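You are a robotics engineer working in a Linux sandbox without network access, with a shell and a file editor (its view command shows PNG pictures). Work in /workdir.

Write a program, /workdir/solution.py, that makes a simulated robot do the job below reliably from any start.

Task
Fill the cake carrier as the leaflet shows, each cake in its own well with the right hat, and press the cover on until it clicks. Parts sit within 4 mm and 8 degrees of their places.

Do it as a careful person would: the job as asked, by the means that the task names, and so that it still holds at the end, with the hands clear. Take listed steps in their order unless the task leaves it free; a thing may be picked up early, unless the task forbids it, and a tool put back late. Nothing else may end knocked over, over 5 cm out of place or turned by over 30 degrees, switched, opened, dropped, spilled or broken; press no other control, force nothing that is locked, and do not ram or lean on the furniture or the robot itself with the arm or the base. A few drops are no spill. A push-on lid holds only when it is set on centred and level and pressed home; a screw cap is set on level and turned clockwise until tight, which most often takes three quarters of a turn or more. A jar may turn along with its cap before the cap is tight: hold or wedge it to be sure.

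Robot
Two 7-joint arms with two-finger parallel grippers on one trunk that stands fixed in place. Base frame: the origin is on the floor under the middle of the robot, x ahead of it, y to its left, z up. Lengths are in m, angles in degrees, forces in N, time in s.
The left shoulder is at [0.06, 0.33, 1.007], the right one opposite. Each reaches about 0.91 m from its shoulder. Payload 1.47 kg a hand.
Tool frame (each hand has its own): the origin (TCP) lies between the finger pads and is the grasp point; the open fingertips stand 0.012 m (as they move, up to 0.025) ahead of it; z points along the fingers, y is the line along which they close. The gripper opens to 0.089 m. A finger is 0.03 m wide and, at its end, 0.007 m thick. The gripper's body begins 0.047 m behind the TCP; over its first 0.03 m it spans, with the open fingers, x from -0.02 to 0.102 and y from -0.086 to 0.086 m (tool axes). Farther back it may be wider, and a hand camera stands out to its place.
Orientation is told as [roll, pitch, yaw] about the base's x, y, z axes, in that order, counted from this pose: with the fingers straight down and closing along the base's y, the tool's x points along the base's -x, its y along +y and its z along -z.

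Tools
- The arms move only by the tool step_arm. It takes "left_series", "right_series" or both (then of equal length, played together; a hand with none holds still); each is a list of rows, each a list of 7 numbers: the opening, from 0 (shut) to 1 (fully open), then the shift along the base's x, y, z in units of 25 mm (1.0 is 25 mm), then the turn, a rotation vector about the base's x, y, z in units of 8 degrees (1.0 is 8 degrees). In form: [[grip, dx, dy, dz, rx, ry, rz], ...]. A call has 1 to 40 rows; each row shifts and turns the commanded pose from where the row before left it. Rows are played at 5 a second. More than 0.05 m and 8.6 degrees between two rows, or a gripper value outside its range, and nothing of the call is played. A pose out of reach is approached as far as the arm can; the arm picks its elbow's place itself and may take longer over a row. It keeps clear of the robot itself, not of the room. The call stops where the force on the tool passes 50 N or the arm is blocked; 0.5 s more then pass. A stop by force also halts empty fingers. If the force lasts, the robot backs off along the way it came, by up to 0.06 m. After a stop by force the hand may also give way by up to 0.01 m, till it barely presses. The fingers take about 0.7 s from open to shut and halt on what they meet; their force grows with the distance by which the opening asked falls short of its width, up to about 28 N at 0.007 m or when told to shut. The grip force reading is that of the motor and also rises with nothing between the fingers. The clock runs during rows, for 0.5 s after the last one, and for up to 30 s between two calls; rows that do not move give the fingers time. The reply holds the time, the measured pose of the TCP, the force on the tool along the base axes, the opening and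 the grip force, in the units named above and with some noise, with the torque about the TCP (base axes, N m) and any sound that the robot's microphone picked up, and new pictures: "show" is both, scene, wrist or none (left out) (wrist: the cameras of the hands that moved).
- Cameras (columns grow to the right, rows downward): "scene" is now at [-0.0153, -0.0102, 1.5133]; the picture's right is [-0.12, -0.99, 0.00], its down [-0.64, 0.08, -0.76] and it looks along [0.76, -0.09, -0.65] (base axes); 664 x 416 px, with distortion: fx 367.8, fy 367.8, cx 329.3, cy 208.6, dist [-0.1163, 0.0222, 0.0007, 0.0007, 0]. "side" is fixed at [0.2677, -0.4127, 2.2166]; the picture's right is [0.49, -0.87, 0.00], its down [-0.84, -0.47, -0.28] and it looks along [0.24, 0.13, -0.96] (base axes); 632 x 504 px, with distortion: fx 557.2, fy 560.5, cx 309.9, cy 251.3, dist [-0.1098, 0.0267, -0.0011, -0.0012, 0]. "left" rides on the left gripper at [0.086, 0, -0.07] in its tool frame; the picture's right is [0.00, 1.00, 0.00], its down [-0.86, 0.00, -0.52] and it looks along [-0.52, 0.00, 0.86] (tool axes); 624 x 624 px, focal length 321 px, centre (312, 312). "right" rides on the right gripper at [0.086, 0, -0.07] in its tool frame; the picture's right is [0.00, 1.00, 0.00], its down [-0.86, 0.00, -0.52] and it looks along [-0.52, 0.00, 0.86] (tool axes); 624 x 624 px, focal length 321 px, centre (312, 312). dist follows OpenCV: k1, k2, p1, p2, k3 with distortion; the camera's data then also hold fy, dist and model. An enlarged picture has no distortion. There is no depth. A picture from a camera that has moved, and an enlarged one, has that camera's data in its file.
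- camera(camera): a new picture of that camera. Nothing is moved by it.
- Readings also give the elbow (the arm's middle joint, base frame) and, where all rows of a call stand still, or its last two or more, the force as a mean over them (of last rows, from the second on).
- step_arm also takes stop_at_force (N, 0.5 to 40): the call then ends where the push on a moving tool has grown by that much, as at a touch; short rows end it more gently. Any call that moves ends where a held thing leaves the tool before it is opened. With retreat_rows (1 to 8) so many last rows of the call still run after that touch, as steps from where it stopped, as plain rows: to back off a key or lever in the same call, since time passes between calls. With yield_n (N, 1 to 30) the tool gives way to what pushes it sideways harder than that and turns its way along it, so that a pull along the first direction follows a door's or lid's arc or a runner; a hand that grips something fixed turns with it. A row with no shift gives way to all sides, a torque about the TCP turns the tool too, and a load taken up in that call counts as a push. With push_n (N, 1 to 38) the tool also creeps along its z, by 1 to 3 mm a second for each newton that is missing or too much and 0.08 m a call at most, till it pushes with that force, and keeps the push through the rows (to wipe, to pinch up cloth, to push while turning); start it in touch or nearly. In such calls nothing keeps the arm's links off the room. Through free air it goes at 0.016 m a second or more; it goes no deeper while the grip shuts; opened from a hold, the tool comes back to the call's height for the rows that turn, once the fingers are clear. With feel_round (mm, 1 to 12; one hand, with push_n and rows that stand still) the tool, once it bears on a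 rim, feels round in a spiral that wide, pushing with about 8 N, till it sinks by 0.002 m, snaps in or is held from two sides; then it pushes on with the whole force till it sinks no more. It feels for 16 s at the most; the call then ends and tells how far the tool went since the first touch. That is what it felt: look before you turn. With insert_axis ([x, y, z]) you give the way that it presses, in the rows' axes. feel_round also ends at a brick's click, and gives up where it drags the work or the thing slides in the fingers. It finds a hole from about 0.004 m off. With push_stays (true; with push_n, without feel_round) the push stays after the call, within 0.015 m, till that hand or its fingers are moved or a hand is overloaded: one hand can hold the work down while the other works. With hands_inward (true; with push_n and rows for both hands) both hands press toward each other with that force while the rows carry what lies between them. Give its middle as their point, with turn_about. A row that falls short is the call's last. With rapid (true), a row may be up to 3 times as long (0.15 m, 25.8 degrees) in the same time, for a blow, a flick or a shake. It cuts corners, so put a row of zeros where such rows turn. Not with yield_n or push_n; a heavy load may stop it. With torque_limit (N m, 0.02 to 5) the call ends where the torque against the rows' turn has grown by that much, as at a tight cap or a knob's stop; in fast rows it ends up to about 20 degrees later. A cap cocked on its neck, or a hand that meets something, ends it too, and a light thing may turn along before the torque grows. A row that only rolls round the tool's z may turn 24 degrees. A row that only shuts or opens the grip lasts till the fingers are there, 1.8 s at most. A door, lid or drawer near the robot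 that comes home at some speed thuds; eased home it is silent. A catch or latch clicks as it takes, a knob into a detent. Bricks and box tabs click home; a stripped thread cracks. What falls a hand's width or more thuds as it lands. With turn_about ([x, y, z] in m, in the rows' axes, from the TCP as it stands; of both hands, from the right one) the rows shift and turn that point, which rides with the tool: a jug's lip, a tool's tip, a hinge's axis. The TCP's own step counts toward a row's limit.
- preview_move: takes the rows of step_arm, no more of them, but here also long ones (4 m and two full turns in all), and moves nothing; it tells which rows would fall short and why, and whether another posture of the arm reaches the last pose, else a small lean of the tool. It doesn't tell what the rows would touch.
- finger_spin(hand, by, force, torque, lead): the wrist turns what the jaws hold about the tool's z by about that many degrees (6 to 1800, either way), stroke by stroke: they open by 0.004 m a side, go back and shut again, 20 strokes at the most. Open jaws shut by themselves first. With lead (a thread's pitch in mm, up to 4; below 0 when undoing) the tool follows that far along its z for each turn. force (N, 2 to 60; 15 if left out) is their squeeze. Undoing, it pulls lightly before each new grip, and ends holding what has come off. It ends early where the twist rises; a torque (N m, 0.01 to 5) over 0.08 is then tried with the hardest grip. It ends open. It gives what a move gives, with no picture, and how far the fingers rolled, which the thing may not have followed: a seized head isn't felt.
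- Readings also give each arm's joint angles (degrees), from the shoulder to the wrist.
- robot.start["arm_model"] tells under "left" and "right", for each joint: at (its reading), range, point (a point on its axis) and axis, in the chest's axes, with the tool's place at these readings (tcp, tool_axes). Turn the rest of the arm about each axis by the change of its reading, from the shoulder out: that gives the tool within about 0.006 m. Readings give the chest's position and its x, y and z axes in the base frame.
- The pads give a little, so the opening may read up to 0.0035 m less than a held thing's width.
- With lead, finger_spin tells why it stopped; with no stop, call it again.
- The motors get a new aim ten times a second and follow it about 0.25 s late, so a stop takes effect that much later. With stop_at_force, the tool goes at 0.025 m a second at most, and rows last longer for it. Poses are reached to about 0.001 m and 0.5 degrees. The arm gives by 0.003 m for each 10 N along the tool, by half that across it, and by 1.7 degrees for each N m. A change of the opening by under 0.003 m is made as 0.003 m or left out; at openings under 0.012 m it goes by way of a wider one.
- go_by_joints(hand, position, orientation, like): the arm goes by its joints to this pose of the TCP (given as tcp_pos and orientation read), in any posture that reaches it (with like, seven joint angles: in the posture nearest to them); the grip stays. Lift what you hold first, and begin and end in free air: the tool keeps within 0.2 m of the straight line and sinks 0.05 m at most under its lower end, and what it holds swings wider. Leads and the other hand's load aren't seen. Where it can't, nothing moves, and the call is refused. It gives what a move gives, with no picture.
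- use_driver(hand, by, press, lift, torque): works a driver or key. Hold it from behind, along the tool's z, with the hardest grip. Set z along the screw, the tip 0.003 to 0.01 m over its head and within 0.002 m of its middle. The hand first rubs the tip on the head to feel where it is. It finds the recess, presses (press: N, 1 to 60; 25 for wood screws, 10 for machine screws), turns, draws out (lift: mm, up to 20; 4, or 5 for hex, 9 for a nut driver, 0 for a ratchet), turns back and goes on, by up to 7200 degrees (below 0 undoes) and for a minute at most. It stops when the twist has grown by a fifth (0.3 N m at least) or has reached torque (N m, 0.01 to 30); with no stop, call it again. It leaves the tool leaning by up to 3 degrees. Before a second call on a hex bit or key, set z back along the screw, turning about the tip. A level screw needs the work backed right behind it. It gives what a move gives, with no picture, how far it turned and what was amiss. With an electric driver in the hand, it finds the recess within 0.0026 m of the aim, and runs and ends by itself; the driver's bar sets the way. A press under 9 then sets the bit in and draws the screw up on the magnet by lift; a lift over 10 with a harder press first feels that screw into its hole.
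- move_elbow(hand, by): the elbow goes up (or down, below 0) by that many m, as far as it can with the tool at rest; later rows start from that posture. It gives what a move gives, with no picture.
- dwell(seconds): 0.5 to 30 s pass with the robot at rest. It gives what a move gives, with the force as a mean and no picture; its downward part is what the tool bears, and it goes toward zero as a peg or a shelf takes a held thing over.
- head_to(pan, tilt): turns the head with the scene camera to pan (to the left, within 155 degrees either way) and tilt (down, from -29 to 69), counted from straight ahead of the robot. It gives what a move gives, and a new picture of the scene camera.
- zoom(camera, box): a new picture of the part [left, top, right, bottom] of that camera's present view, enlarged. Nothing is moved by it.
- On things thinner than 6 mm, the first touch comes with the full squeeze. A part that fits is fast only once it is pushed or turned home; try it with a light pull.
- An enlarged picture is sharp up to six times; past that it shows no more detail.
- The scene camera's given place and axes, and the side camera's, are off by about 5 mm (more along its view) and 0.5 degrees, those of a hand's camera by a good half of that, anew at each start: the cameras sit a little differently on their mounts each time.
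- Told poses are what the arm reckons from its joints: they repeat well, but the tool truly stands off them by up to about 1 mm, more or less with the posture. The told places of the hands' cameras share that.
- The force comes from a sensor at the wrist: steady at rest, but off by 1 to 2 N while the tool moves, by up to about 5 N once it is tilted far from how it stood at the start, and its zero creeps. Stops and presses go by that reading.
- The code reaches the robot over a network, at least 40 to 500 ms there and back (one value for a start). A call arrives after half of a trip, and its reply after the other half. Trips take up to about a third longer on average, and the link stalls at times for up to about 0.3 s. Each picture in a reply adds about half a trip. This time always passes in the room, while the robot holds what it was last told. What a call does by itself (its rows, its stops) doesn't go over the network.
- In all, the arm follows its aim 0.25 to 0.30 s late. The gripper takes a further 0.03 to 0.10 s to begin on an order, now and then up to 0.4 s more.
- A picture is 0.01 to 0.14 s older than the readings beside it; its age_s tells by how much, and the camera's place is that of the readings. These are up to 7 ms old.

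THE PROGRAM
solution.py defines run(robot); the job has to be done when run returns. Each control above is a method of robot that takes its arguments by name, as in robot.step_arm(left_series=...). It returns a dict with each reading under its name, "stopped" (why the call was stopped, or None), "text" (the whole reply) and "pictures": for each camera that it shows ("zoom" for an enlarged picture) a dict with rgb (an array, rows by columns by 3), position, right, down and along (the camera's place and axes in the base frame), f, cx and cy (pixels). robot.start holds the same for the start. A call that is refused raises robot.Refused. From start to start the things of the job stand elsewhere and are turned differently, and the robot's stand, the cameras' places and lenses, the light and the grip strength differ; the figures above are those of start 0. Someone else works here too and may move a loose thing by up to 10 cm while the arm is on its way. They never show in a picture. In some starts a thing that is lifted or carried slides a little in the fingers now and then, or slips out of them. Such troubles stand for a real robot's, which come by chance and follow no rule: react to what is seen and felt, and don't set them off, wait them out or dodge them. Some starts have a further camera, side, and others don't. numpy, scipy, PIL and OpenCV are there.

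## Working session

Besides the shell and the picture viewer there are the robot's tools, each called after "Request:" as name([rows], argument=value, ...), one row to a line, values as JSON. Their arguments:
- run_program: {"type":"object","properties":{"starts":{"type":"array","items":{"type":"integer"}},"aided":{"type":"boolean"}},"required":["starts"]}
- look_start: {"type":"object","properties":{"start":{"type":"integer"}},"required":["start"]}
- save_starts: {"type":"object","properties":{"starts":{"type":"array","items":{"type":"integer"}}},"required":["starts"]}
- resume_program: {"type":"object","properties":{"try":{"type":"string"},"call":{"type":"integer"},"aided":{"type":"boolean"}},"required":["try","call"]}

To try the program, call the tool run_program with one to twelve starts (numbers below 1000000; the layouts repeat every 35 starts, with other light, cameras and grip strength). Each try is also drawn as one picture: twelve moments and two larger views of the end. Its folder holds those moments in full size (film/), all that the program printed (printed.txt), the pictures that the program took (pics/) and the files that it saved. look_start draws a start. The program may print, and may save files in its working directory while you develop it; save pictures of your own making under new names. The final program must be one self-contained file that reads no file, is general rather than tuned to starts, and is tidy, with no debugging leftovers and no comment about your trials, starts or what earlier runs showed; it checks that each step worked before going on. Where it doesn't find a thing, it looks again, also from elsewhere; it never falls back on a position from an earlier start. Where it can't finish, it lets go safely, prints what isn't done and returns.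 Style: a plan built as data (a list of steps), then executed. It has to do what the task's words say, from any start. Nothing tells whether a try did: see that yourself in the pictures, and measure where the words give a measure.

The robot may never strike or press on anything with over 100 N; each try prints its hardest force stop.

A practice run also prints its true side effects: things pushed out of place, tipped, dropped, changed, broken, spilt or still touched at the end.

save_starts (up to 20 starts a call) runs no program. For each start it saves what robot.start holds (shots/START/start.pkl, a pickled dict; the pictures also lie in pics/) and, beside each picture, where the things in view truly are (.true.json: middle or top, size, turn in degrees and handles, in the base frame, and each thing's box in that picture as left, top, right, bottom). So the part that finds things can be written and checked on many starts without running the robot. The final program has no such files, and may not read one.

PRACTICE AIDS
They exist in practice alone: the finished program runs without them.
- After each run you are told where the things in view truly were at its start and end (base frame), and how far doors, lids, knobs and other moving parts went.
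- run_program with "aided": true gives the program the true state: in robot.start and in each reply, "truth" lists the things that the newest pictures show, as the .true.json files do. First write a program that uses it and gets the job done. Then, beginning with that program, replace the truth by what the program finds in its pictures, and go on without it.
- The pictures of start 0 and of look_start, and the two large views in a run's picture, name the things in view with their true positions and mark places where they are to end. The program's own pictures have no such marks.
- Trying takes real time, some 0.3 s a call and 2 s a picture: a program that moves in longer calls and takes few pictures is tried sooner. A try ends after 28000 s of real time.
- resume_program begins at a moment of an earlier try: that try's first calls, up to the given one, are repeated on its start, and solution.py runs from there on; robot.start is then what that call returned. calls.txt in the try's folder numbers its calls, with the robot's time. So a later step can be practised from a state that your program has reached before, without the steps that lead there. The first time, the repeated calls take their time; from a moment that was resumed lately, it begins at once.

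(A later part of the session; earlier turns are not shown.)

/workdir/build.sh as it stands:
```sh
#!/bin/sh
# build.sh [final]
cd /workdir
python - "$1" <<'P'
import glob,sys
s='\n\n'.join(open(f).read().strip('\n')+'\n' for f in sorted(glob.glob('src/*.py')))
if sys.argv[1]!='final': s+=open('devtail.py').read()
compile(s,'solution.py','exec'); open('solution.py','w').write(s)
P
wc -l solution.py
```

```bash
cd /workdir && md5sum solution.py /tmp/final_v2.py && ls runs/058_start1402 runs/058_start1402/film && cat /tmp/ev.py && cat mont.py && cat /tmp/m42.py | head -40
```

```text
2ea504c6acd954e6b94fbf8034bf31a5  solution.py
2ea504c6acd954e6b94fbf8034bf31a5  /tmp/final_v2.py
runs/058_start1402:
calls.txt
film
film.png
pics
printed.txt
solution.py

runs/058_start1402/film:
00_0s.png
01_46s.png
02_98s.png
03_144s.png
04_231s.png
05_320s.png
06_494s.png
07_684s.png
08_845s.png
09_992s.png
10_1222s.png
11_1413s.png
import glob,os,sys
from PIL import Image,ImageDraw
run=sys.argv[1]; starts=sys.argv[2:]
rows=[]
for s in starts:
    fs=sorted(glob.glob(f'/workdir/runs/{run}_start{s}/pics/*.png'),key=lambda f:int(os.path.basename(f).split('_')[0]))
    names=[os.path.basename(f) for f in fs]
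    for k,n in enumerate(names):
        if k>8 and n.endswith('right.png') and names[k-1].endswith('zoom.png') and k+1<len(names) and names[k+1].endswith('left.png'):
            print(s,names[k-2:k+4]); rows.append((s,fs[k-2:k]+[fs[k],fs[k+1],fs[k+3]]))
w=330
for part in range(0,len(rows),5):
    r=rows[part:part+5]
    o=Image.new('RGB',(w*5,w*len(r)))
    for i,(s,fs) in enumerate(r):
        for j,f in enumerate(fs):
            im=Image.open(f).convert('RGB').resize((w,w)); ImageDraw.Draw(im).text((4,4),f'{s} {os.path.basename(f)}',fill=(255,0,0)); o.paste(im,(j*w,i*w))
    o.save(f'/tmp/ev{part//5}.png')
import sys
from PIL import Image, ImageDraw
def mont(files,out,cols=2,scale=1.0,label=True):
    ims=[Image.open(f).convert('RGB') for f in files]
    if scale!=1: ims=[i.resize((int(i.width*scale),int(i.height*scale)),Image.LANCZOS) for i in ims]
    W=max(i.width for i in ims);H=max(i.height for i in ims)
    rows=(len(ims)+cols-1)//cols
    m=Image.new('RGB',(W*cols,H*rows))
    for j,i in enumerate(ims):
        if label: ImageDraw.Draw(i).text((3,3),files[j].split('/')[-1],fill=(255,255,0))
        m.paste(i,((j%cols)*W,(j//cols)*H))
    m.save(out)
if __name__=='__main__':
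    mont(sys.argv[4:],sys.argv[1],int(sys.argv[2]),float(sys.argv[3]))
import numpy as np
# base(x,y,yaw) insert(x,y,yaw) cover(x,y,yaw); lemon x2, blue x2, red x2, green x2, choc x2, pink x2 (mm)
D={25:((645,-144,101),(645,-144,-79),(645,-144,-79),[(700,-210),(592,-78)],[(700,-211),(592,-77)],[(607,-152),(685,-136)],[(607,-151),(685,-136)],[(670,-62),(622,-227)],[(622,-227),(670,-63)]),
26:((599,-135,-95),(599,-135,85),(599,-135,-95),[(633,-214),(566,-57)],[(566,-57),(633,-214)],[(560,-132),(640,-139)],[(641,-138),(560,-132)],[(646,-64),(554,-207)],[(646,-64),(554,-207)]),
27:((578,-71,-87),(578,-72,93),(578,-71,-87),[(533,3),(623,-145)],[(623,-145),(534,3)],[(538,-74),(618,-69)],[(618,-69),(538,-74)],[(614,7),(542,-149)],[(614,6),(543,-149)]),
28:((751,-114,-93),(751,-114,87),(751,-114,87),[(715,-37),(788,-192)],[(714,-38),(787,-192)],[(711,-113),(790,-116)],[(790,-116),(712,-113)],[(794,-40),(707,-189)],[(794,-41),(707,-188)]),
29:((593,36,2),(593,35,-178),(593,36,2),[(670,76),(520,-7)],[(520,-7),(669,76)],[(593,74),(594,-4)],[(593,74),(595,-3)],[(518,74),(671,-3)],[(672,-3),(517,74)]),
30:((649,-100,-18),(649,-99,162),(649,-100,-18),[(734,-84),(564,-113)],[(564,-113),(735,-83)],[(661,-61),(636,-135)],[(662,-61),(636,-136)],[(590,-37),(710,-160)],[(590,-37),(710,-160)]),
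31:((705,106,37),(706,106,-142),(705,106,-143),[(742,184),(671,28)],[(671,28),(743,184)],[(682,137),(730,73)],[(682,137),(730,73)],[(622,90),(788,121)],[(621,89),(789,120)]),
32:((695,-22,9),(695,-22,-171),(695,-22,-171),[(764,29),(626,-73)],[(765,29),(627,-73)],[(689,18),(701,-60)],[(702,-60),(690,17)],[(777,-50),(614,6)],[(614,6),(776,-50)]),
33:((718,-5,-93),(718,-4,-93),(718,-5,87),[(755,-83),(682,73)],[(683,73),(755,-84)],[(759,-7),(679,-3)],[(678,-3),(759,-7)],[(674,-77),(763,69)],[(674,-77),(763,68)]),
34:((577,84,-109),(577,83,-108),(577,84,-109),[(591,-3),(563,168)],[(564,168),(592,-2)],[(616,70),(539,95)],[(616,70),(539,95)],[(639,142),(515,23)],[(516,23),(640,142)])}
W={'lemon':[(76,40),(-76,-40)],'red':[(0,40),(0,-40)],'choc':[(-76,40),(76,-40)]}
for s,(b,i,c,*p) in D.items():
    a=np.radians(b[2]);R=np.array([[np.cos(a),np.sin(a)],[-np.sin(a),np.cos(a)]])
    off=lambda q,w:np.linalg.norm((np.array(q)-b[:2])@R.T-np.array(w)[:,None],axis=-1).min(1).max()
    yaw=lambda t:abs((t[2]-b[2]+90)%180-90)
    print(s,'insert %.1f mm %d deg, cover %.1f mm %d deg'%(np.hypot(i[0]-b[0],i[1]-b[1]),yaw(i),np.hypot(c[0]-b[0],c[1]-b[1]),yaw(c)),
      'worst cake %.1f'%max(off(p[2*k],w) for k,w in enumerate(W.values())),'worst hat %.1f'%max(off(p[2*k+1],w) for k,w in enumerate(W.values())))
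```

View /workdir/runs/058_start1402/film.png

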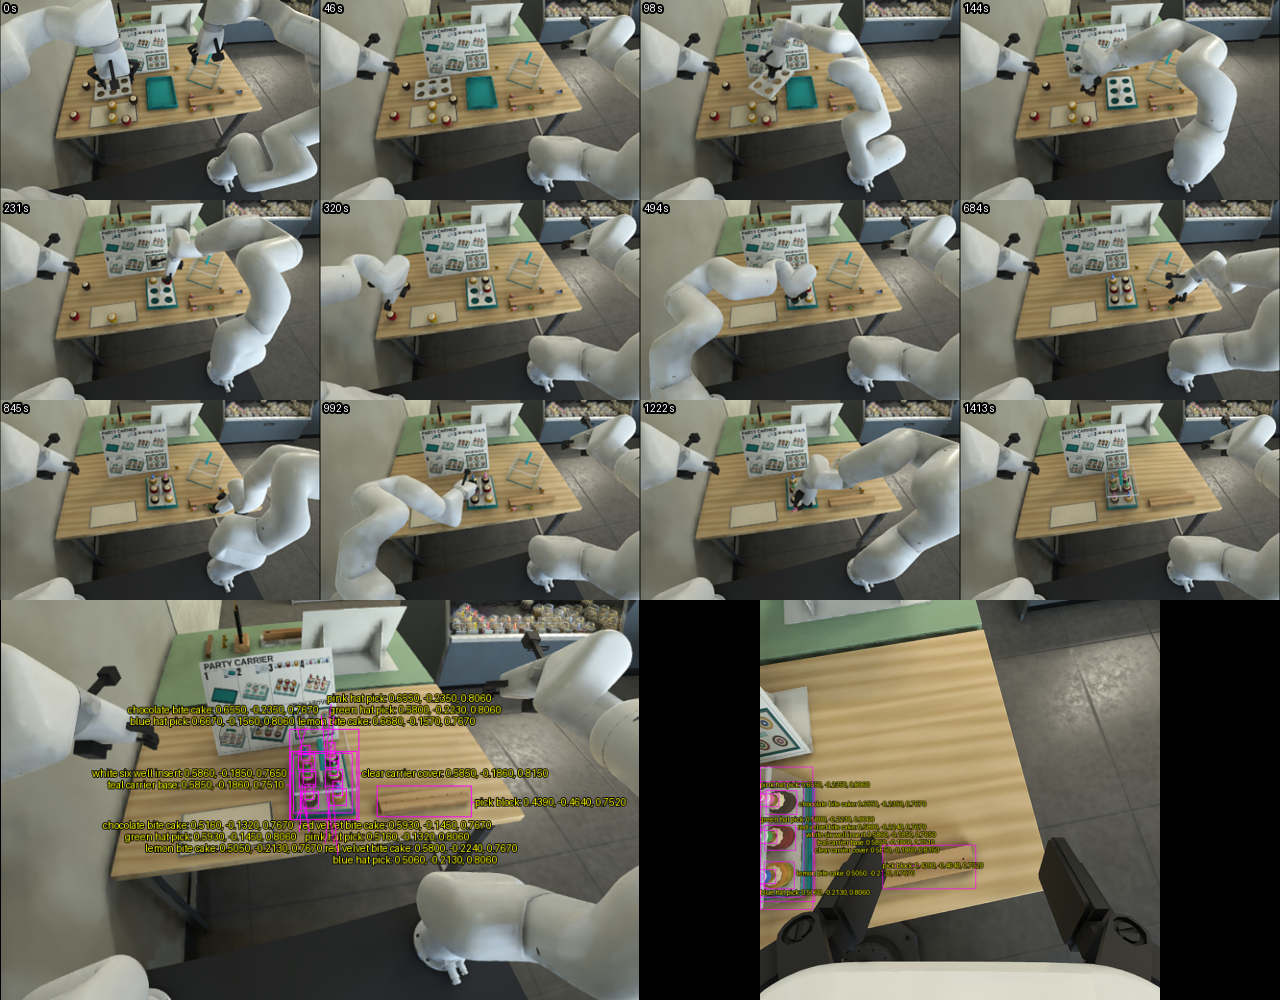

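```bash
cd /workdir && head -3 runs/058_start1402/calls.txt | cut -c1-400; python /tmp/ev.py 058 1401 1402 1408; cat runs/058_start1402/printed.txt
```

```text
1 3.5 s go_by_joints
2 4.3 s step_arm
3 8.3 s go_by_joints
1401 ['092_zoom.png', '097_zoom.png', '111_right.png', '113_left.png', '116_left.png', '119_right.png']
1401 ['384_zoom.png', '388_zoom.png', '398_right.png', '400_left.png', '402_left.png', '405_right.png']
1401 ['444_zoom.png', '452_zoom.png', '462_right.png', '465_left.png', '467_left.png', '470_right.png']
1402 ['173_zoom.png', '179_zoom.png', '201_right.png', '203_left.png', '205_left.png', '209_right.png']
1402 ['399_zoom.png', '410_zoom.png', '421_right.png', '423_left.png', '425_left.png', '428_right.png']
1402 ['511_zoom.png', '515_zoom.png', '525_right.png', '527_left.png', '529_left.png', '532_right.png']
1402 ['618_zoom.png', '626_zoom.png', '636_right.png', '638_left.png', '640_left.png', '643_right.png']
1408 ['382_zoom.png', '387_zoom.png', '402_right.png', '404_left.png', '407_left.png', '410_right.png']
the red velvet cake slipped out of the fingers
the pink hat does not go into its place
the pink hat does not go into its place
the pink hat does not go into its place
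the green hat does not go into its place
the green hat does not go into its place
The carrier is filled and its cover has clicked home.
```

```bash
cd /workdir && ls runs/058_start1402/pics | grep png | awk -F_ '$1>330 && $1<640' | tr '\n' ' '; echo; sed -n '345,422p' runs/058_start1402/calls.txt | awk '{printf "%s:%s:%s ",$1,$2,substr($4,1,4)}'
```

```text
334_zoom.png 344_zoom.png 354_zoom.png 363_zoom.png 365_zoom.png 373_zoom.png 378_zoom.png 382_zoom.png 392_zoom.png 396_zoom.png 399_zoom.png 410_zoom.png 421_right.png 423_left.png 425_left.png 428_right.png 431_zoom.png 434_zoom.png 438_zoom.png 441_zoom.png 444_zoom.png 447_zoom.png 452_zoom.png 462_zoom.png 471_zoom.png 483_zoom.png 485_zoom.png 492_zoom.png 498_zoom.png 502_zoom.png 511_zoom.png 515_zoom.png 525_right.png 527_left.png 529_left.png 532_right.png 535_zoom.png 538_zoom.png 542_zoom.png 547_zoom.png 551_zoom.png 554_zoom.png 559_zoom.png 569_zoom.png 581_zoom.png 590_zoom.png 592_zoom.png 600_zoom.png 602_zoom.png 609_zoom.png 618_zoom.png 626_zoom.png 636_right.png 638_left.png 
345:617.6:zoom 346:620.8:go_b 347:623.4:go_b 348:625.0:step 349:625.1:zoom 350:626.9:go_b 351:627.8:step 352:627.9:zoom 353:631.1:go_b 354:633.1:go_b 355:634.5:go_b 356:635.7:go_b 357:637.0:go_b 358:638.2:go_b 359:639.1:step 360:639.2:zoom 361:640.1:step 362:643.0:step 363:647.9:step 364:649.3:step 365:651.5:step 366:653.7:go_b 367:655.8:go_b 368:657.5:step 369:658.3:go_b 370:659.1:step 371:660.0:go_b 372:660.9:step 373:663.8:go_b 374:664.6:step 375:667.5:go_b 376:669.6:go_b 377:671.2:step 378:675.3:go_b 379:676.1:step 380:676.2:zoom 381:680.0:go_b 382:681.7:step 383:681.8:zoom 384:684.1:go_b 385:684.9:step 386:685.0:zoom 387:692.7:go_b 388:693.5:step 389:693.6:zoom 390:696.3:go_b 391:697.1:step 392:697.2:zoom 393:701.8:go_b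 394:703.4:step 395:703.5:zoom 396:712.6:step 397:716.1:go_b 398:718.8:go_b 399:719.7:step 400:719.8:zoom 401:720.8:step 402:723.6:step 403:728.4:step 404:730.4:step 405:732.6:step 406:735.7:go_b 407:738.2:go_b 408:739.2:step 409:739.4:zoom 410:740.4:step 411:743.2:step 412:748.0:step 413:749.5:step 414:751.7:step 415:755.8:go_b 416:757.0:step 417:757.8:step 418:757.9:zoom 419:758.8:step 420:761.7:step 421:766.7:step 422:768.6:step 
```

View /tmp/ev0.png

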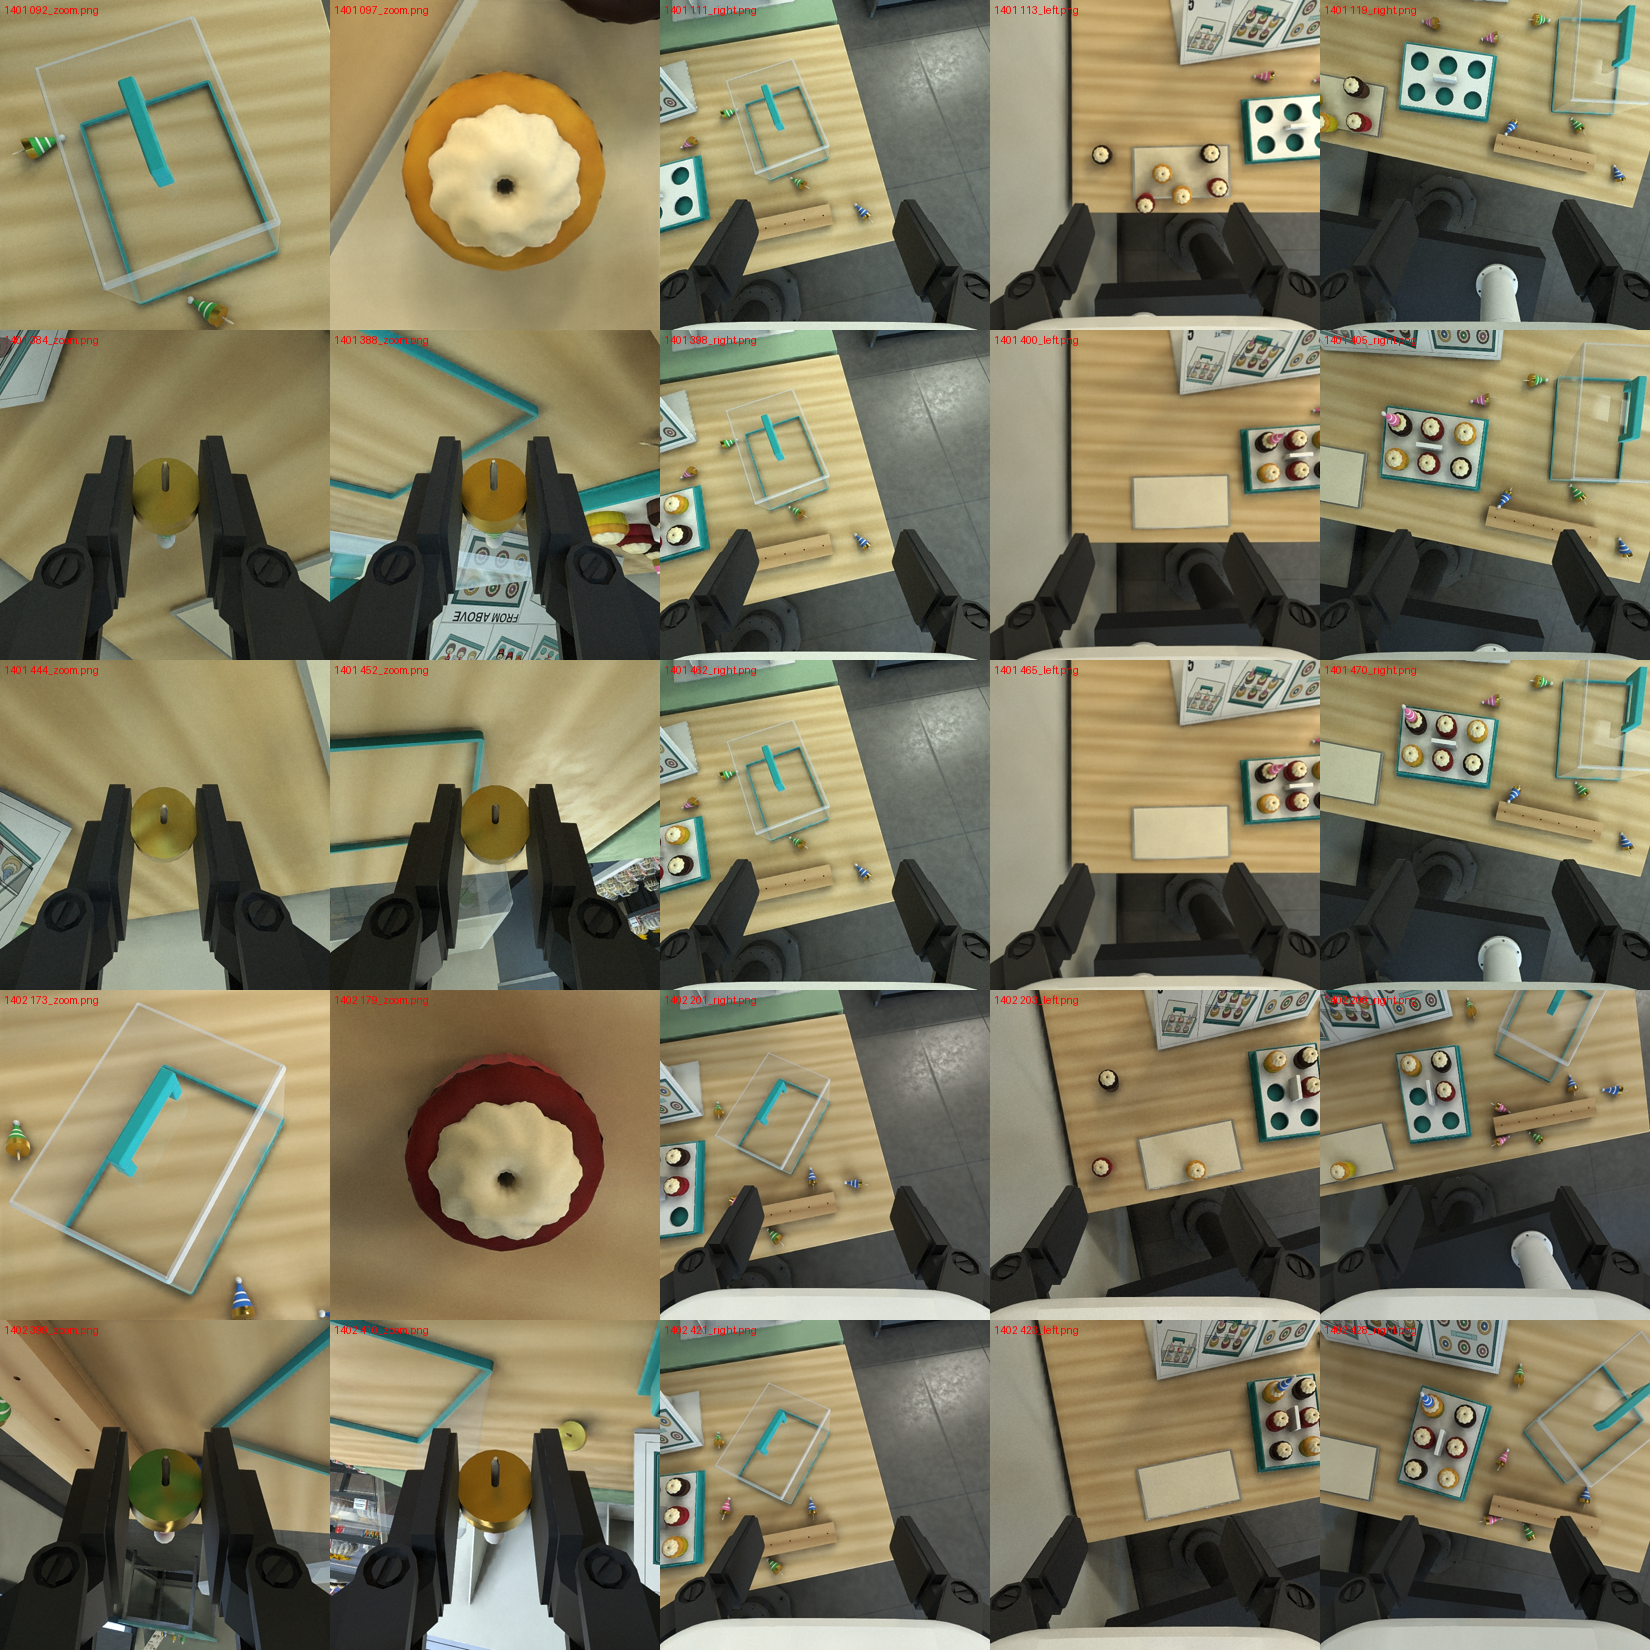

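```bash
cd /workdir && ./build.sh && cat devtail.py && cat lg.sh
```

```text
2095 solution.py

# ======================= DEV instrumentation
import pickle as _pk, time as _tm, traceback as _tb, os as _os
np.set_printoptions(precision=4,suppress=True,linewidth=170)
_LOG=open('log.txt','w',buffering=1); _T={'truth':[],'t':0,'n':0,'v':0}
def log(*a): print(f"[{_T['n']} {_T['t']:.0f}s]",*a,file=_LOG)
_print=print
def print(*a,**k):
    if 'file' in k: return _print(*a,**k)
    _print(f"[{_T['n']} {_T['t']:.0f}s]",*a); log('PRINT',*a)
class _Proxy:
    def __init__(s,r): s._r=r; s.start=r.start; s.Refused=r.Refused
    def __getattr__(s,n):
        f=getattr(s._r,n)
        def g(**k):
            r=f(**k); _T['n']+=1; _T['t']=r.get('time_s',_T['t'])
            if r.get('truth'):
                _T['truth']=r['truth']; K=_T.setdefault('K',{})
                for t in r['truth']:
                    if t['name'].split()[-1] in('cover','base','block','sheet','leaflet'):
                        if t['name'] in K and norm(np.subtract(K[t['name']],t['centre']))>.006 and not _T.get('last'): log('  MOVED',t['name'],K[t['name']],t['centre'])
                        K[t['name']]=t['centre']
            h=[l for l in r['text'].split('\n') if 'heard' in l]
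            if r.get('stopped') or h: log('  !',n,str(r.get('stopped'))[:110],h,[r.get(x+'_contact_force') for x in('left','right')])
            return r
        return g
_NM={'base':'carrier base','insert':'insert','cover':'cover','block':'block','cake':'cake','hat':'hat pick','leaflet':'leaflet','sheet':'sheet'}
_U={'base':.011,'insert':.021,'cover':.071,'block':.012,'cake':.023,'hat':.016,'leaflet':0,'sheet':.002}
def _err(th):
    c=apply(th.pose,[[0,0,_U[th.kind]]])[0]; T=[t for t in _T['truth'] if _NM[th.kind] in t['name'] and th.colour in t['name']]
    s=f"{th} q{th.share:.2f} at {c.round(3)} tilt {tilt(th.pose):.0f}"
    if T:
        t=min(T,key=lambda t:norm(c-t['centre'])); s+=f" err {((c-t['centre'])*1000).round(1)} ttilt {t['tilt']}"
        if th.shape.turns==2: s+=f" dyaw {(heading(th.pose[:,0])-t['yaw']+45)%90-45:.1f}"
    return s
def _save(view,th,tag):
    _T['v']+=1; im=np.ascontiguousarray(np.clip(view.rgb*(0.6+0.4*view.open[...,None]),0,255).astype(np.uint8))
    for e in th.shape.edges:
        p,_=e.trace(view,th.pose)
        if len(p):
            for u in view.project(apply(th.pose,p)):
                if np.abs(u).max()<2000: cv2.circle(im,(int(u[0]),int(u[1])),1,(255,0,255),-1)
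    _os.makedirs('v',exist_ok=True); n=f"v/{_T['n']:04d}_{tag}_{str(th).replace(' ','_')}"
    cv2.imwrite(n+'.jpg',im[:,:,::-1])
    _pk.dump(dict(rgb=np.clip(view.rgb,0,255).astype(np.uint8),pose=view.pose,tool=view.tool,focal=view.focal,centre=view.centre,open=view.open.astype(np.uint8),thing=(th.kind,th.colour,th.pose),truth=_T['truth']),open(n+'.pkl','wb'))
def _wrap(cls,name,after=None,before=None):
    f=getattr(cls,name)
    def g(s,*a,**k):
        if before: before(s,*a,**k)
        r=f(s,*a,**k)
        if after: after(r,s,*a,**k)
        return r
    setattr(cls,name,g)
def _d(p): return f"{p.hand.name} lean {tilt(p.grip.pose@FINGERS_DOWN):.0f} w{p.grip.width} cost {p.cost:.1f} tool-tilt {tilt(p.pose@FINGERS_DOWN):.0f}" if p and p.cost<np.inf else 'NONE'
def _sees(r,s,th,*views,slack=None):
    if slack is FREE_SLACK: _T['vs']=views; return
    if not r and th not in s.room.things and sys._getframe(3).f_code.co_name=='review' and not sys._getframe(3).f_locals['known']: return
    log('  sees',r,_err(th)); _save(views[0],th,'sees' if r else 'MISS')
import sys
def _lc0(s,g): _T['vs']=None; _T['ins']=[]
def _lc(r,s,g):
    log('  closer',g,g.middle.round(3),len(_T['ins']),[_err(t) for t in r])
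    for k,v in enumerate(_T['ins']): _save(v,r[0] if r else g,'closer' if len(_T['ins'])==1 else f'stereo{k}')
_wrap(Job,'look_closer',_lc,_lc0)
_wrap(Job,'inspect',lambda r,s,*a,**k:r and _T.setdefault('ins',[]).append(r))
_wrap(Job,'dig_out',None,lambda s,t:(log('DIG OUT',t),_dump(s,'dig')))
_wrap(Job,'sees',_sees)
_wrap(Job,'search',lambda r,s,*a,**k:[log('  found',_err(t)) for t in r])
_wrap(Job,'read_recipe',lambda r,s,*a:log('recipe',r))
_wrap(Job,'survey',None,lambda s:log('SURVEY'))
_wrap(Job,'review',None,lambda s:log('REVIEW'))
_wrap(Job,'let_go',None,lambda s:log('LET GO'))
def _dump(s,tag): _os.makedirs('st',exist_ok=True); _pk.dump(dict(table=s.room.table,things=[(t.kind,t.colour,t.pose) for t in s.room.things],homes={n:h.home for n,h in s.hands.items()},joints={n:h.joints for n,h in s.hands.items()},plan=[(x.kind,x.colour,s.plan.index(x.host) if x.host else None,x.seat,s.room.things.index(x.thing) if x.thing in s.room.things else None) for x in s.plan],start={k:v for k,v in s.robot.start.items()} if tag=='insert' else None),open(f"st/{_T['n']:04d}_{tag}.pkl",'wb'))
_wrap(Job,'do',None,lambda s,st:(log('DO',st),_dump(s,st.kind)))
_wrap(Room,'transfer',lambda r,s,th,goal:log(f'  transfer {th} {th.middle.round(3)} {r[0]:.1f}',_d(r[1]),'' if r[2] is goal or r[2] is None else f'via {r[2].pose[:3,3].round(3)}'))
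_wrap(Hand,'lower',lambda r,s,pose,f:log(f"  lower short {r*1000:.1f} xy {((s.pose-pose)[:2,3]*1000).round(1)} ang {angle(s.pose,pose):.1f} F {s.read('contact_force')} w {s.read('width')}"))
_wrap(Hand,'calibrate',lambda r,s,p:log('  calib',s.name,((s.mount-s.told_mount)[:3,3]*1000).round(1),s.gains))
_wrap(Job,'release',None,lambda s,a:s.load.thing.kind=='cover' and log('  release w',s.load.hand.read('width')))
_wrap(Job,'set_aside',None,lambda s,t:log('SET ASIDE',t))
_wrap(Job,'holding',lambda r,s:(not r) and log('  NOT HOLDING',s.load.hand.read('width'),s.load.hand.read('finger_force')))
_wrap(Job,'hold_down',lambda r,s,b,p:log('  HOLD DOWN',_d(p),p.pose[:3,3],p.hand.read('contact_force'),((p.hand.aim-p.hand.pose)[:3,3]*1000).round(1)))
_wrap(Room,'clearing',lambda r,s,*a:log('  CLEARING',r[0],r[1] and (r[1].pose[:3,3],heading(r[1].pose[:,0]))))
def _go(r,s,q,splits=4):
    if splits==4 and np.abs(s.joints-q).max()>.15: log('  POSTURE OFF',s.name,np.degrees(q).round(),np.degrees(s.joints-q).round())
_wrap(Hand,'go',_go)
_wrap(Arm,'route',lambda r,s,*a:len(a)>4 and log('  route eased',s.name,len(r),a[4]))
def _cu(r,s,hand,th): _T['view']=r
_wrap(Job,'close_up',_cu)
def _mh0(s): _T['g']=s.load.grip.pose
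def _mh(r,s):
    L=s.load; d=inverse(L.grip.pose)@_T['g']; c=lambda g:apply(inverse(g),[[0,0,_U[L.thing.kind]]])[0]
    log('  hold',r,_err(L.thing),'shift',((c(L.grip.pose)-c(_T['g']))*1000).round(1),Rotation.from_matrix(d[:3,:3]).as_rotvec(degrees=True).round(1),'w',L.hand.read('width'),L.hand.read('finger_force')); _save(_T['view'],L.thing,'hold' if r else 'MISShold')
_wrap(Job,'measure_hold',_mh,_mh0)
_find=find
def find(views,part,centre,half,count):
    r=_find(views,part,centre,half,count)
    if half[0]>.1: log('  guesses',part,[(t.middle.round(3).tolist(),round(float(t.share),2)) for t in r])
    return r
_ft=find_table
def find_table(v):
    r=_ft(v); log('table',r[0][:3,3],r[1]); return r
_run=run
def run(robot):
    t=_tm.time()
    try: _run(_Proxy(robot))
    except Exception: _print(_tb.format_exc()[-1500:])
    _print(f"calls {_T['n']} sim {_T['t']:.0f}s real {_tm.time()-t:.0f}s cpu {_tm.process_time():.0f}s mem {__import__('resource').getrusage(0).ru_maxrss//1000}")
TRIES=int(6)
#!/bin/sh
# lg.sh run a b [grep -v pattern]
awk -F'[][ ]' -v a=$2 -v b=$3 '$2>=a && $2<=b' runs/$1/log.txt | grep -v "guesses\|found \(base\|leaf\|block\|sheet\)\|LET GO\|${4:-sees True cover}" | sed 's/  */ /g; s/\[ /[/g; s/ \]/]/g; s/; the commanded pose[^[]*//; s/ [0-9]*s\]/]/; s/the force on the tool changed by as much as was asked/force/' | cut -c1-${W:-150}
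```

Request:
run_program(starts=[1401,1402], aided=true)

```text
start 1401: the program ran to its end; ended at 933 s after 513 calls; force stops 0; side effects: none; picture: runs/059_start1401/film.png
truly, at the start (base frame, m): teal carrier base middle [0.615, -0.089, 0.751], turned -88.0 degrees; white six well insert middle [0.694, 0.209, 0.761], turned -97.0 degrees; lemon bite cake middle [0.548, 0.209, 0.767], turned -91.0 degrees; blue hat pick middle [0.449, -0.608, 0.751], turned -148.0 degrees; red velvet bite cake middle [0.43, 0.31, 0.766], turned -106.0 degrees; green hat pick middle [0.814, -0.303, 0.75], turned 157.0 degrees; chocolate bite cake middle [0.56, 0.418, 0.763], turned 99.0 degrees; pink hat pick middle [0.758, -0.026, 0.75], turned -2.0 degrees; chocolate bite cake middle [0.553, 0.139, 0.767], turned -88.0 degrees; pink hat pick middle [0.749, -0.188, 0.75], turned 9.0 degrees; red velvet bite cake middle [0.465, 0.122, 0.767], turned -91.0 degrees; green hat pick middle [0.564, -0.465, 0.75], turned -83.0 degrees; lemon bite cake middle [0.448, 0.216, 0.767], turned -75.0 degrees; blue hat pick middle [0.528, -0.283, 0.757], turned 69.0 degrees; clear carrier cover middle [0.723, -0.457, 0.811], turned -172.0 degrees; small baking sheet middle [0.507, 0.21, 0.742], turned -91.0 degrees
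truly, at the end (base frame, m): teal carrier base middle [0.618, -0.088, 0.751], turned -88.0 degrees; white six well insert middle [0.618, -0.088, 0.765], turned -88.0 degrees; lemon bite cake middle [0.661, -0.163, 0.767], turned -64.0 degrees; blue hat pick middle [0.576, -0.013, 0.806], turned 24.0 degrees; red velvet bite cake middle [0.579, -0.09, 0.767], turned -99.0 degrees; green hat pick middle [0.579, -0.089, 0.806], turned 16.0 degrees; chocolate bite cake middle [0.656, -0.012, 0.767], turned 45.0 degrees; pink hat pick middle [0.582, -0.165, 0.806], turned -54.0 degrees; chocolate bite cake middle [0.581, -0.165, 0.767], turned -86.0 degrees; pink hat pick middle [0.656, -0.011, 0.806], turned -113.0 degrees; red velvet bite cake middle [0.659, -0.087, 0.767], turned -138.0 degrees; green hat pick middle [0.659, -0.087, 0.806], turned 15.0 degrees; lemon bite cake middle [0.577, -0.013, 0.767], turned -37.0 degrees; blue hat pick middle [0.662, -0.163, 0.806], turned -61.0 degrees; clear carrier cover middle [0.618, -0.088, 0.815], turned -88.0 degrees; small baking sheet middle [0.507, 0.21, 0.742], turned -91.0 degrees
[470 856s] the green hat has left its place
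[512 933s] The carrier is filled and its cover has clicked home.
calls 512 sim 933s real 1081s cpu 56s mem 327

start 1402: the program ran to its end; ended at 1182 s after 643 calls; force stops 0; side effects: none; picture: runs/059_start1402/film.png
truly, at the start (base frame, m): teal carrier base middle [0.582, -0.187, 0.751], turned -9.0 degrees; white six well insert middle [0.69, 0.099, 0.761], turned -93.0 degrees; lemon bite cake middle [0.537, 0.111, 0.767], turned -95.0 degrees; blue hat pick middle [0.455, -0.67, 0.75], turned 116.0 degrees; red velvet bite cake middle [0.524, 0.329, 0.763], turned -114.0 degrees; green hat pick middle [0.387, -0.433, 0.751], turned 108.0 degrees; chocolate bite cake middle [0.74, 0.267, 0.763], turned -161.0 degrees; pink hat pick middle [0.41, -0.331, 0.751], turned -171.0 degrees; chocolate bite cake middle [0.546, -0.013, 0.767], turned 3.0 degrees; pink hat pick middle [0.497, -0.357, 0.751], turned 175.0 degrees; red velvet bite cake middle [0.421, 0.045, 0.767], turned 15.0 degrees; green hat pick middle [0.77, -0.351, 0.75], turned -128.0 degrees; lemon bite cake middle [0.455, 0.117, 0.767], turned -95.0 degrees; blue hat pick middle [0.501, -0.562, 0.75], turned 81.0 degrees; clear carrier cover middle [0.675, -0.528, 0.811], turned -42.0 degrees; pick block middle [0.439, -0.464, 0.752], turned -95.0 degrees
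truly, at the end (base frame, m): teal carrier base middle [0.585, -0.186, 0.751], turned -9.0 degrees; white six well insert middle [0.585, -0.185, 0.765], turned -9.0 degrees; lemon bite cake middle [0.666, -0.157, 0.767], turned -108.0 degrees; blue hat pick middle [0.667, -0.156, 0.806], turned 180.0 degrees; red velvet bite cake middle [0.592, -0.145, 0.767], turned 148.0 degrees; green hat pick middle [0.579, -0.224, 0.806], turned 166.0 degrees; chocolate bite cake middle [0.515, -0.133, 0.767], turned -145.0 degrees; pink hat pick middle [0.516, -0.132, 0.806], turned -46.0 degrees; chocolate bite cake middle [0.655, -0.237, 0.767], turned -63.0 degrees; pink hat pick middle [0.655, -0.236, 0.806], turned -149.0 degrees; red velvet bite cake middle [0.58, -0.224, 0.767], turned 42.0 degrees; green hat pick middle [0.592, -0.144, 0.806], turned -56.0 degrees; lemon bite cake middle [0.504, -0.212, 0.767], turned -167.0 degrees; blue hat pick middle [0.504, -0.211, 0.806], turned 98.0 degrees; clear carrier cover middle [0.585, -0.186, 0.815], turned -9.0 degrees; pick block middle [0.439, -0.464, 0.752], turned -95.0 degrees
[284 506s] the pink hat does not go into its place
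[380 699s] the green hat does not go into its place
[639 1182s] The carrier is filled and its cover has clicked home.
calls 639 sim 1182s real 1445s cpu 105s mem 307
```

```bash
cd /workdir && cp /tmp/final_v2.py solution.py; W=190 ./lg.sh 059_start1402 245 300; echo ......; W=190 ./lg.sh 059_start1402 345 395 | grep -v "found\|closer"; echo ......; W=190 ./lg.sh 059_start1401 462 500 | grep -v "found\|closer"
```

```text
[248] sees True blue hat q0.95 at [0.689 -0.025 0.751] tilt 104 err [0.3 0.8 0.5] ttilt 103
[251] lower short 1.1 xy [0. -0.1] ang 0.5 F [0.2 -0.8 -0.3] w 0.0388
[257] hold True blue hat q0.94 at [0.666 -0.156 0.891] tilt 1 err [0.3 0.8 0.4] ttilt 0 shift [-0.5 0. 1.4] [-0.2 -0.6 -0.3] w 0.0236 17.2
[259] sees True lemon cake q0.67 at [0.666 -0.157 0.767] tilt 0 err [0.8 1.1 0.] ttilt 0
[262] lower short 0.1 xy [0.1 -0.5] ang 0.2 F [-0.4 -1.4 -0.8] w 0.0236
[266] sees True blue hat q0.92 at [0.665 -0.157 0.809] tilt 0 err [0.4 1.1 2.8] ttilt 0
[271] DO pink hat
[271] transfer pink hat [0.408 -0.32 0.753] 4.0 right lean 105 w0.024 cost 1.6 tool-tilt 10 via [0.705 -0.026 0.754]
[271] transfer pink hat [0.505 -0.348 0.753] 3.7 right lean 105 w0.024 cost 0.6 tool-tilt 2 via [0.666 -0.023 0.754]
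[271] transfer pink hat [0.505 -0.348 0.753] 3.7 right lean 105 w0.024 cost 0.6 tool-tilt 2 via [0.666 -0.023 0.754]
[275] sees True pink hat q0.78 at [0.498 -0.356 0.751] tilt 104 err [0.7 1. -0.5] ttilt 104
[278] lower short 0.5 xy [-0.1 0.] ang 0.5 F [-0.2 -0.7 -0.7] w 0.0384
[284] hold True pink hat q0.60 at [0.655 -0.023 0.827] tilt 137 err [6.4 0.4 -3.5] ttilt 103 shift [5.4 0.1 4.2] [-0.1 34.1 -0.2] w 0.024 21.5
[284] PRINT the pink hat does not go into its place
[286] POSTURE OFF right [-73. -3. 73. 147. -79. 15. -74.] [11. 1. -11. -0. -1. 1. 1.]
[288] hold True pink hat q0.80 at [0.534 -0.34 0.833] tilt 105 err [-3.1 2.3 -6.1] ttilt 71 shift [0.7 -0.1 0.7] [0. 1.8 -0.1] w 0.0236 17.4
[291] ! step_arm stopped in row 21 (right hand): force[] [[0.5, -0.6, 0.9], [-0.1, -0.7, -0.9]]
[291] lower short 1.5 xy [-0.1 -0.] ang 0.5 F [-0.1 -0.7 -0.9] w 0.0236
[295] SURVEY
[299] route eased left 1 0.008
[299] route eased left 1 0.004
......
[347] lower short -0.3 xy [-0.1 0.] ang 0.1 F [-0.3 -1.2 -0.4] w 0.0388
[353] hold True pink hat q0.82 at [0.655 -0.236 0.892] tilt 1 err [0.3 0.7 0.5] ttilt 1 shift [-0.5 -0.1 0.9] [0. -1.3 -0.3] w 0.0236 17.5
[355] sees True chocolate cake q0.74 at [0.654 -0.237 0.767] tilt 0 err [1. 0.9 0.1] ttilt 0
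[358] lower short 0.6 xy [0.3 -0.2] ang 0.3 F [0. -1.2 -0.4] w 0.0236
[362] sees True pink hat q0.97 at [0.654 -0.237 0.808] tilt 0 err [-0. 0.2 2.4] ttilt 0
[367] DO green hat
[367] transfer green hat [0.38 -0.439 0.753] 3.6 right lean 105 w0.024 cost 0.4 tool-tilt 3 via [0.666 -0.023 0.754]
[367] transfer green hat [0.761 -0.35 0.753] 3.6 right lean 105 w0.024 cost 0.2 tool-tilt 2 via [0.666 -0.023 0.754]
[367] transfer green hat [0.38 -0.439 0.753] 3.6 right lean 105 w0.024 cost 0.4 tool-tilt 3 via [0.666 -0.023 0.754]
[371] sees True green hat q0.81 at [0.387 -0.433 0.75] tilt 104 err [0.4 -0.5 -0.5] ttilt 104
[374] lower short 0.7 xy [0.3 0.2] ang 0.4 F [-0.2 -0.6 -0.6] w 0.038
[380] hold True green hat q0.59 at [0.652 -0.022 0.826] tilt 128 err [2.7 0.6 -3.5] ttilt 103 shift [1.9 -0.1 4.1] [-0. 24.8 0.] w 0.0244 21.4
[380] PRINT the green hat does not go into its place
[387] hold True green hat q0.94 at [0.386 -0.435 0.831] tilt 104 err [-1.3 -1.8 -3.9] ttilt 79 shift [1.2 -0. -1.7] [0.1 -0.2 0.] w 0.0244 21.3
[390] ! step_arm stopped in row 21 (right hand): force[] [[0.3, -0.6, 0.5], [-0.7, -1.3, -0.8]]
[390] lower short 1.4 xy [0.1 -0.3] ang 0.2 F [-0.7 -1.3 -0.8] w 0.0244
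[395] SURVEY
......
[462] sees True pink hat q0.97 at [0.58 -0.166 0.808] tilt 0 err [-0. 0.3 1.8] ttilt 0
[467] REVIEW
[470] sees True base q0.98 at [0.617 -0.09 0.751] tilt 0 err [1. -0.6 0.] ttilt 0 dyaw -0.1
[470] sees True insert q1.00 at [0.618 -0.089 0.765] tilt 0 err [1.6 -0.1 0.1] ttilt 0 dyaw -0.1
[470] sees True lemon cake q0.98 at [0.661 -0.165 0.767] tilt 0 err [1.2 -1.8 -0.] ttilt 0
[470] sees True red velvet cake q0.96 at [0.659 -0.088 0.767] tilt 1 err [1.6 -0.8 0.1] ttilt 0
[470] sees True chocolate cake q1.00 at [0.58 -0.167 0.767] tilt 0 err [0.5 -1.1 -0.4] ttilt 0
[470] sees True chocolate cake q0.99 at [0.656 -0.012 0.767] tilt 0 err [1.5 0.3 -0.] ttilt 0
[470] sees True red velvet cake q1.00 at [0.578 -0.091 0.766] tilt 0 err [0.5 -0.7 -0.7] ttilt 0
[470] sees True lemon cake q0.99 at [0.576 -0.013 0.767] tilt 0 err [0.8 0.1 0.] ttilt 0
[470] sees True pink hat q0.89 at [0.655 -0.012 0.808] tilt 1 err [1.4 -0.9 2.4] ttilt 0
[470] sees True green hat q0.84 at [0.658 -0.088 0.809] tilt 0 err [0.9 -0.6 2.9] ttilt 0
[470] sees True blue hat q0.87 at [0.661 -0.164 0.807] tilt 0 err [1.1 -1.2 0.6] ttilt 0
[470] sees True blue hat q0.80 at [0.575 -0.013 0.807] tilt 0 err [1.3 0. 1.3] ttilt 0
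[470] sees True green hat q0.73 at [0.578 -0.091 0.8] tilt 1 err [0. -0.9 -6.3] ttilt 0
[470] sees True pink hat q0.91 at [0.581 -0.165 0.81] tilt 1 err [1.3 1.3 3.8] ttilt 0
[470] PRINT the green hat has left its place
[471] SURVEY
[480] REVIEW
[483] sees True base q0.98 at [0.616 -0.089 0.751] tilt 0 err [-0.3 0.3 -0.] ttilt 0 dyaw -0.0
[483] sees True insert q0.95 at [0.616 -0.089 0.765] tilt 0 err [0.4 0.1 -0.1] ttilt 0 dyaw 0.0
[483] sees True lemon cake q0.99 at [0.66 -0.164 0.767] tilt 0 err [0.3 -0.7 -0.1] ttilt 0
[483] sees True red velvet cake q0.99 at [0.658 -0.087 0.767] tilt 0 err [0.6 0.1 -0.1] ttilt 0
[483] sees True chocolate cake q1.00 at [0.58 -0.166 0.767] tilt 0 err [-0.2 -0.2 -0.4] ttilt 0
[483] sees True chocolate cake q0.96 at [0.654 -0.011 0.767] tilt 0 err [0.4 0.7 -0.1] ttilt 0
[483] sees True red velvet cake q0.92 at [0.578 -0.09 0.766] tilt 0 err [-0.3 0.2 -0.6] ttilt 0
[483] sees True lemon cake q1.00 at [0.575 -0.012 0.767] tilt 0 err [-0.1 0.5 0.2] ttilt 0
[483] sees True pink hat q0.91 at [0.654 -0.012 0.807] tilt 1 err [0.4 -0.7 1.5] ttilt 0
[483] sees True green hat q0.88 at [0.657 -0.088 0.808] tilt 0 err [0.1 -0.6 2.2] ttilt 0
[483] sees True blue hat q0.84 at [0.66 -0.163 0.806] tilt 0 err [0.5 -0.5 -0.1] ttilt 0
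[483] sees True blue hat q0.90 at [0.574 -0.012 0.806] tilt 0 err [0.4 0.7 -0.5] ttilt 0
[483] sees True green hat q0.81 at [0.578 -0.089 0.802] tilt 0 err [-0.3 1.2 -4.1] ttilt 0
[486] sees True green hat q0.96 at [0.579 -0.089 0.802] tilt 1 err [1.5 1. -4.2] ttilt 0
[486] sees True pink hat q0.90 at [0.581 -0.165 0.81] tilt 0 err [0.7 1.1 3.8] ttilt 0
[486] REVIEW
[489] sees True base q0.98 at [0.616 -0.089 0.751] tilt 0 err [-0.2 0.3 0.] ttilt 0 dyaw -0.0
[489] sees True insert q1.00 at [0.616 -0.089 0.765] tilt 0 err [0.4 -0. -0.1] ttilt 0 dyaw 0.0
[489] sees True lemon cake q0.99 at [0.66 -0.164 0.767] tilt 0 err [0.4 -0.9 -0.3] ttilt 0
[489] sees True red velvet cake q1.00 at [0.658 -0.087 0.767] tilt 0 err [0.7 0. -0.2] ttilt 0
[489] sees True chocolate cake q0.98 at [0.58 -0.166 0.767] tilt 0 err [-0.2 -0.2 -0.4] ttilt 0
[489] sees True chocolate cake q1.00 at [0.654 -0.011 0.767] tilt 0 err [0.4 0.6 -0.1] ttilt 0
[489] sees True red velvet cake q1.00 at [0.578 -0.09 0.766] tilt 0 err [-0.2 0.1 -0.7] ttilt 0
[489] sees True lemon cake q1.00 at [0.575 -0.013 0.767] tilt 0 err [-0. 0.4 0.1] ttilt 0
[489] sees True pink hat q0.93 at [0.655 -0.012 0.807] tilt 0 err [0.6 -0.5 0.7] ttilt 0
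[489] sees True green hat q0.85 at [0.657 -0.088 0.808] tilt 0 err [0.1 -0.7 2.4] ttilt 0
[489] sees True blue hat q0.83 at [0.661 -0.164 0.806] tilt 0 err [0.5 -0.6 -0.2] ttilt 0
[489] sees True blue hat q0.91 at [0.575 -0.013 0.806] tilt 0 err [0.5 0.5 -0.1] ttilt 0
[489] sees True green hat q0.81 at [0.578 -0.089 0.803] tilt 0 err [-0.2 1. -3.3] ttilt 0
[489] sees True pink hat q0.91 at [0.581 -0.165 0.81] tilt 0 err [0.7 1. 3.7] ttilt 0
[489] DO cover
[489] transfer cover [0.723 -0.456 0.796] 0.5 right lean 15 w0.016 cost 0.2 tool-tilt 15 
[496] lower short -0.1 xy [0.1 -0.2] ang 0.2 F [-0.2 0.1 -0.1] w 0.0458
[498] MOVED clear carrier cover [0.723, -0.457, 0.811] [0.723, -0.457, 0.891]
[499] MOVED clear carrier cover [0.723, -0.457, 0.891] [0.67, -0.234, 0.932]
[500] MOVED clear carrier cover [0.67, -0.234, 0.932] [0.616, -0.089, 0.93]
```

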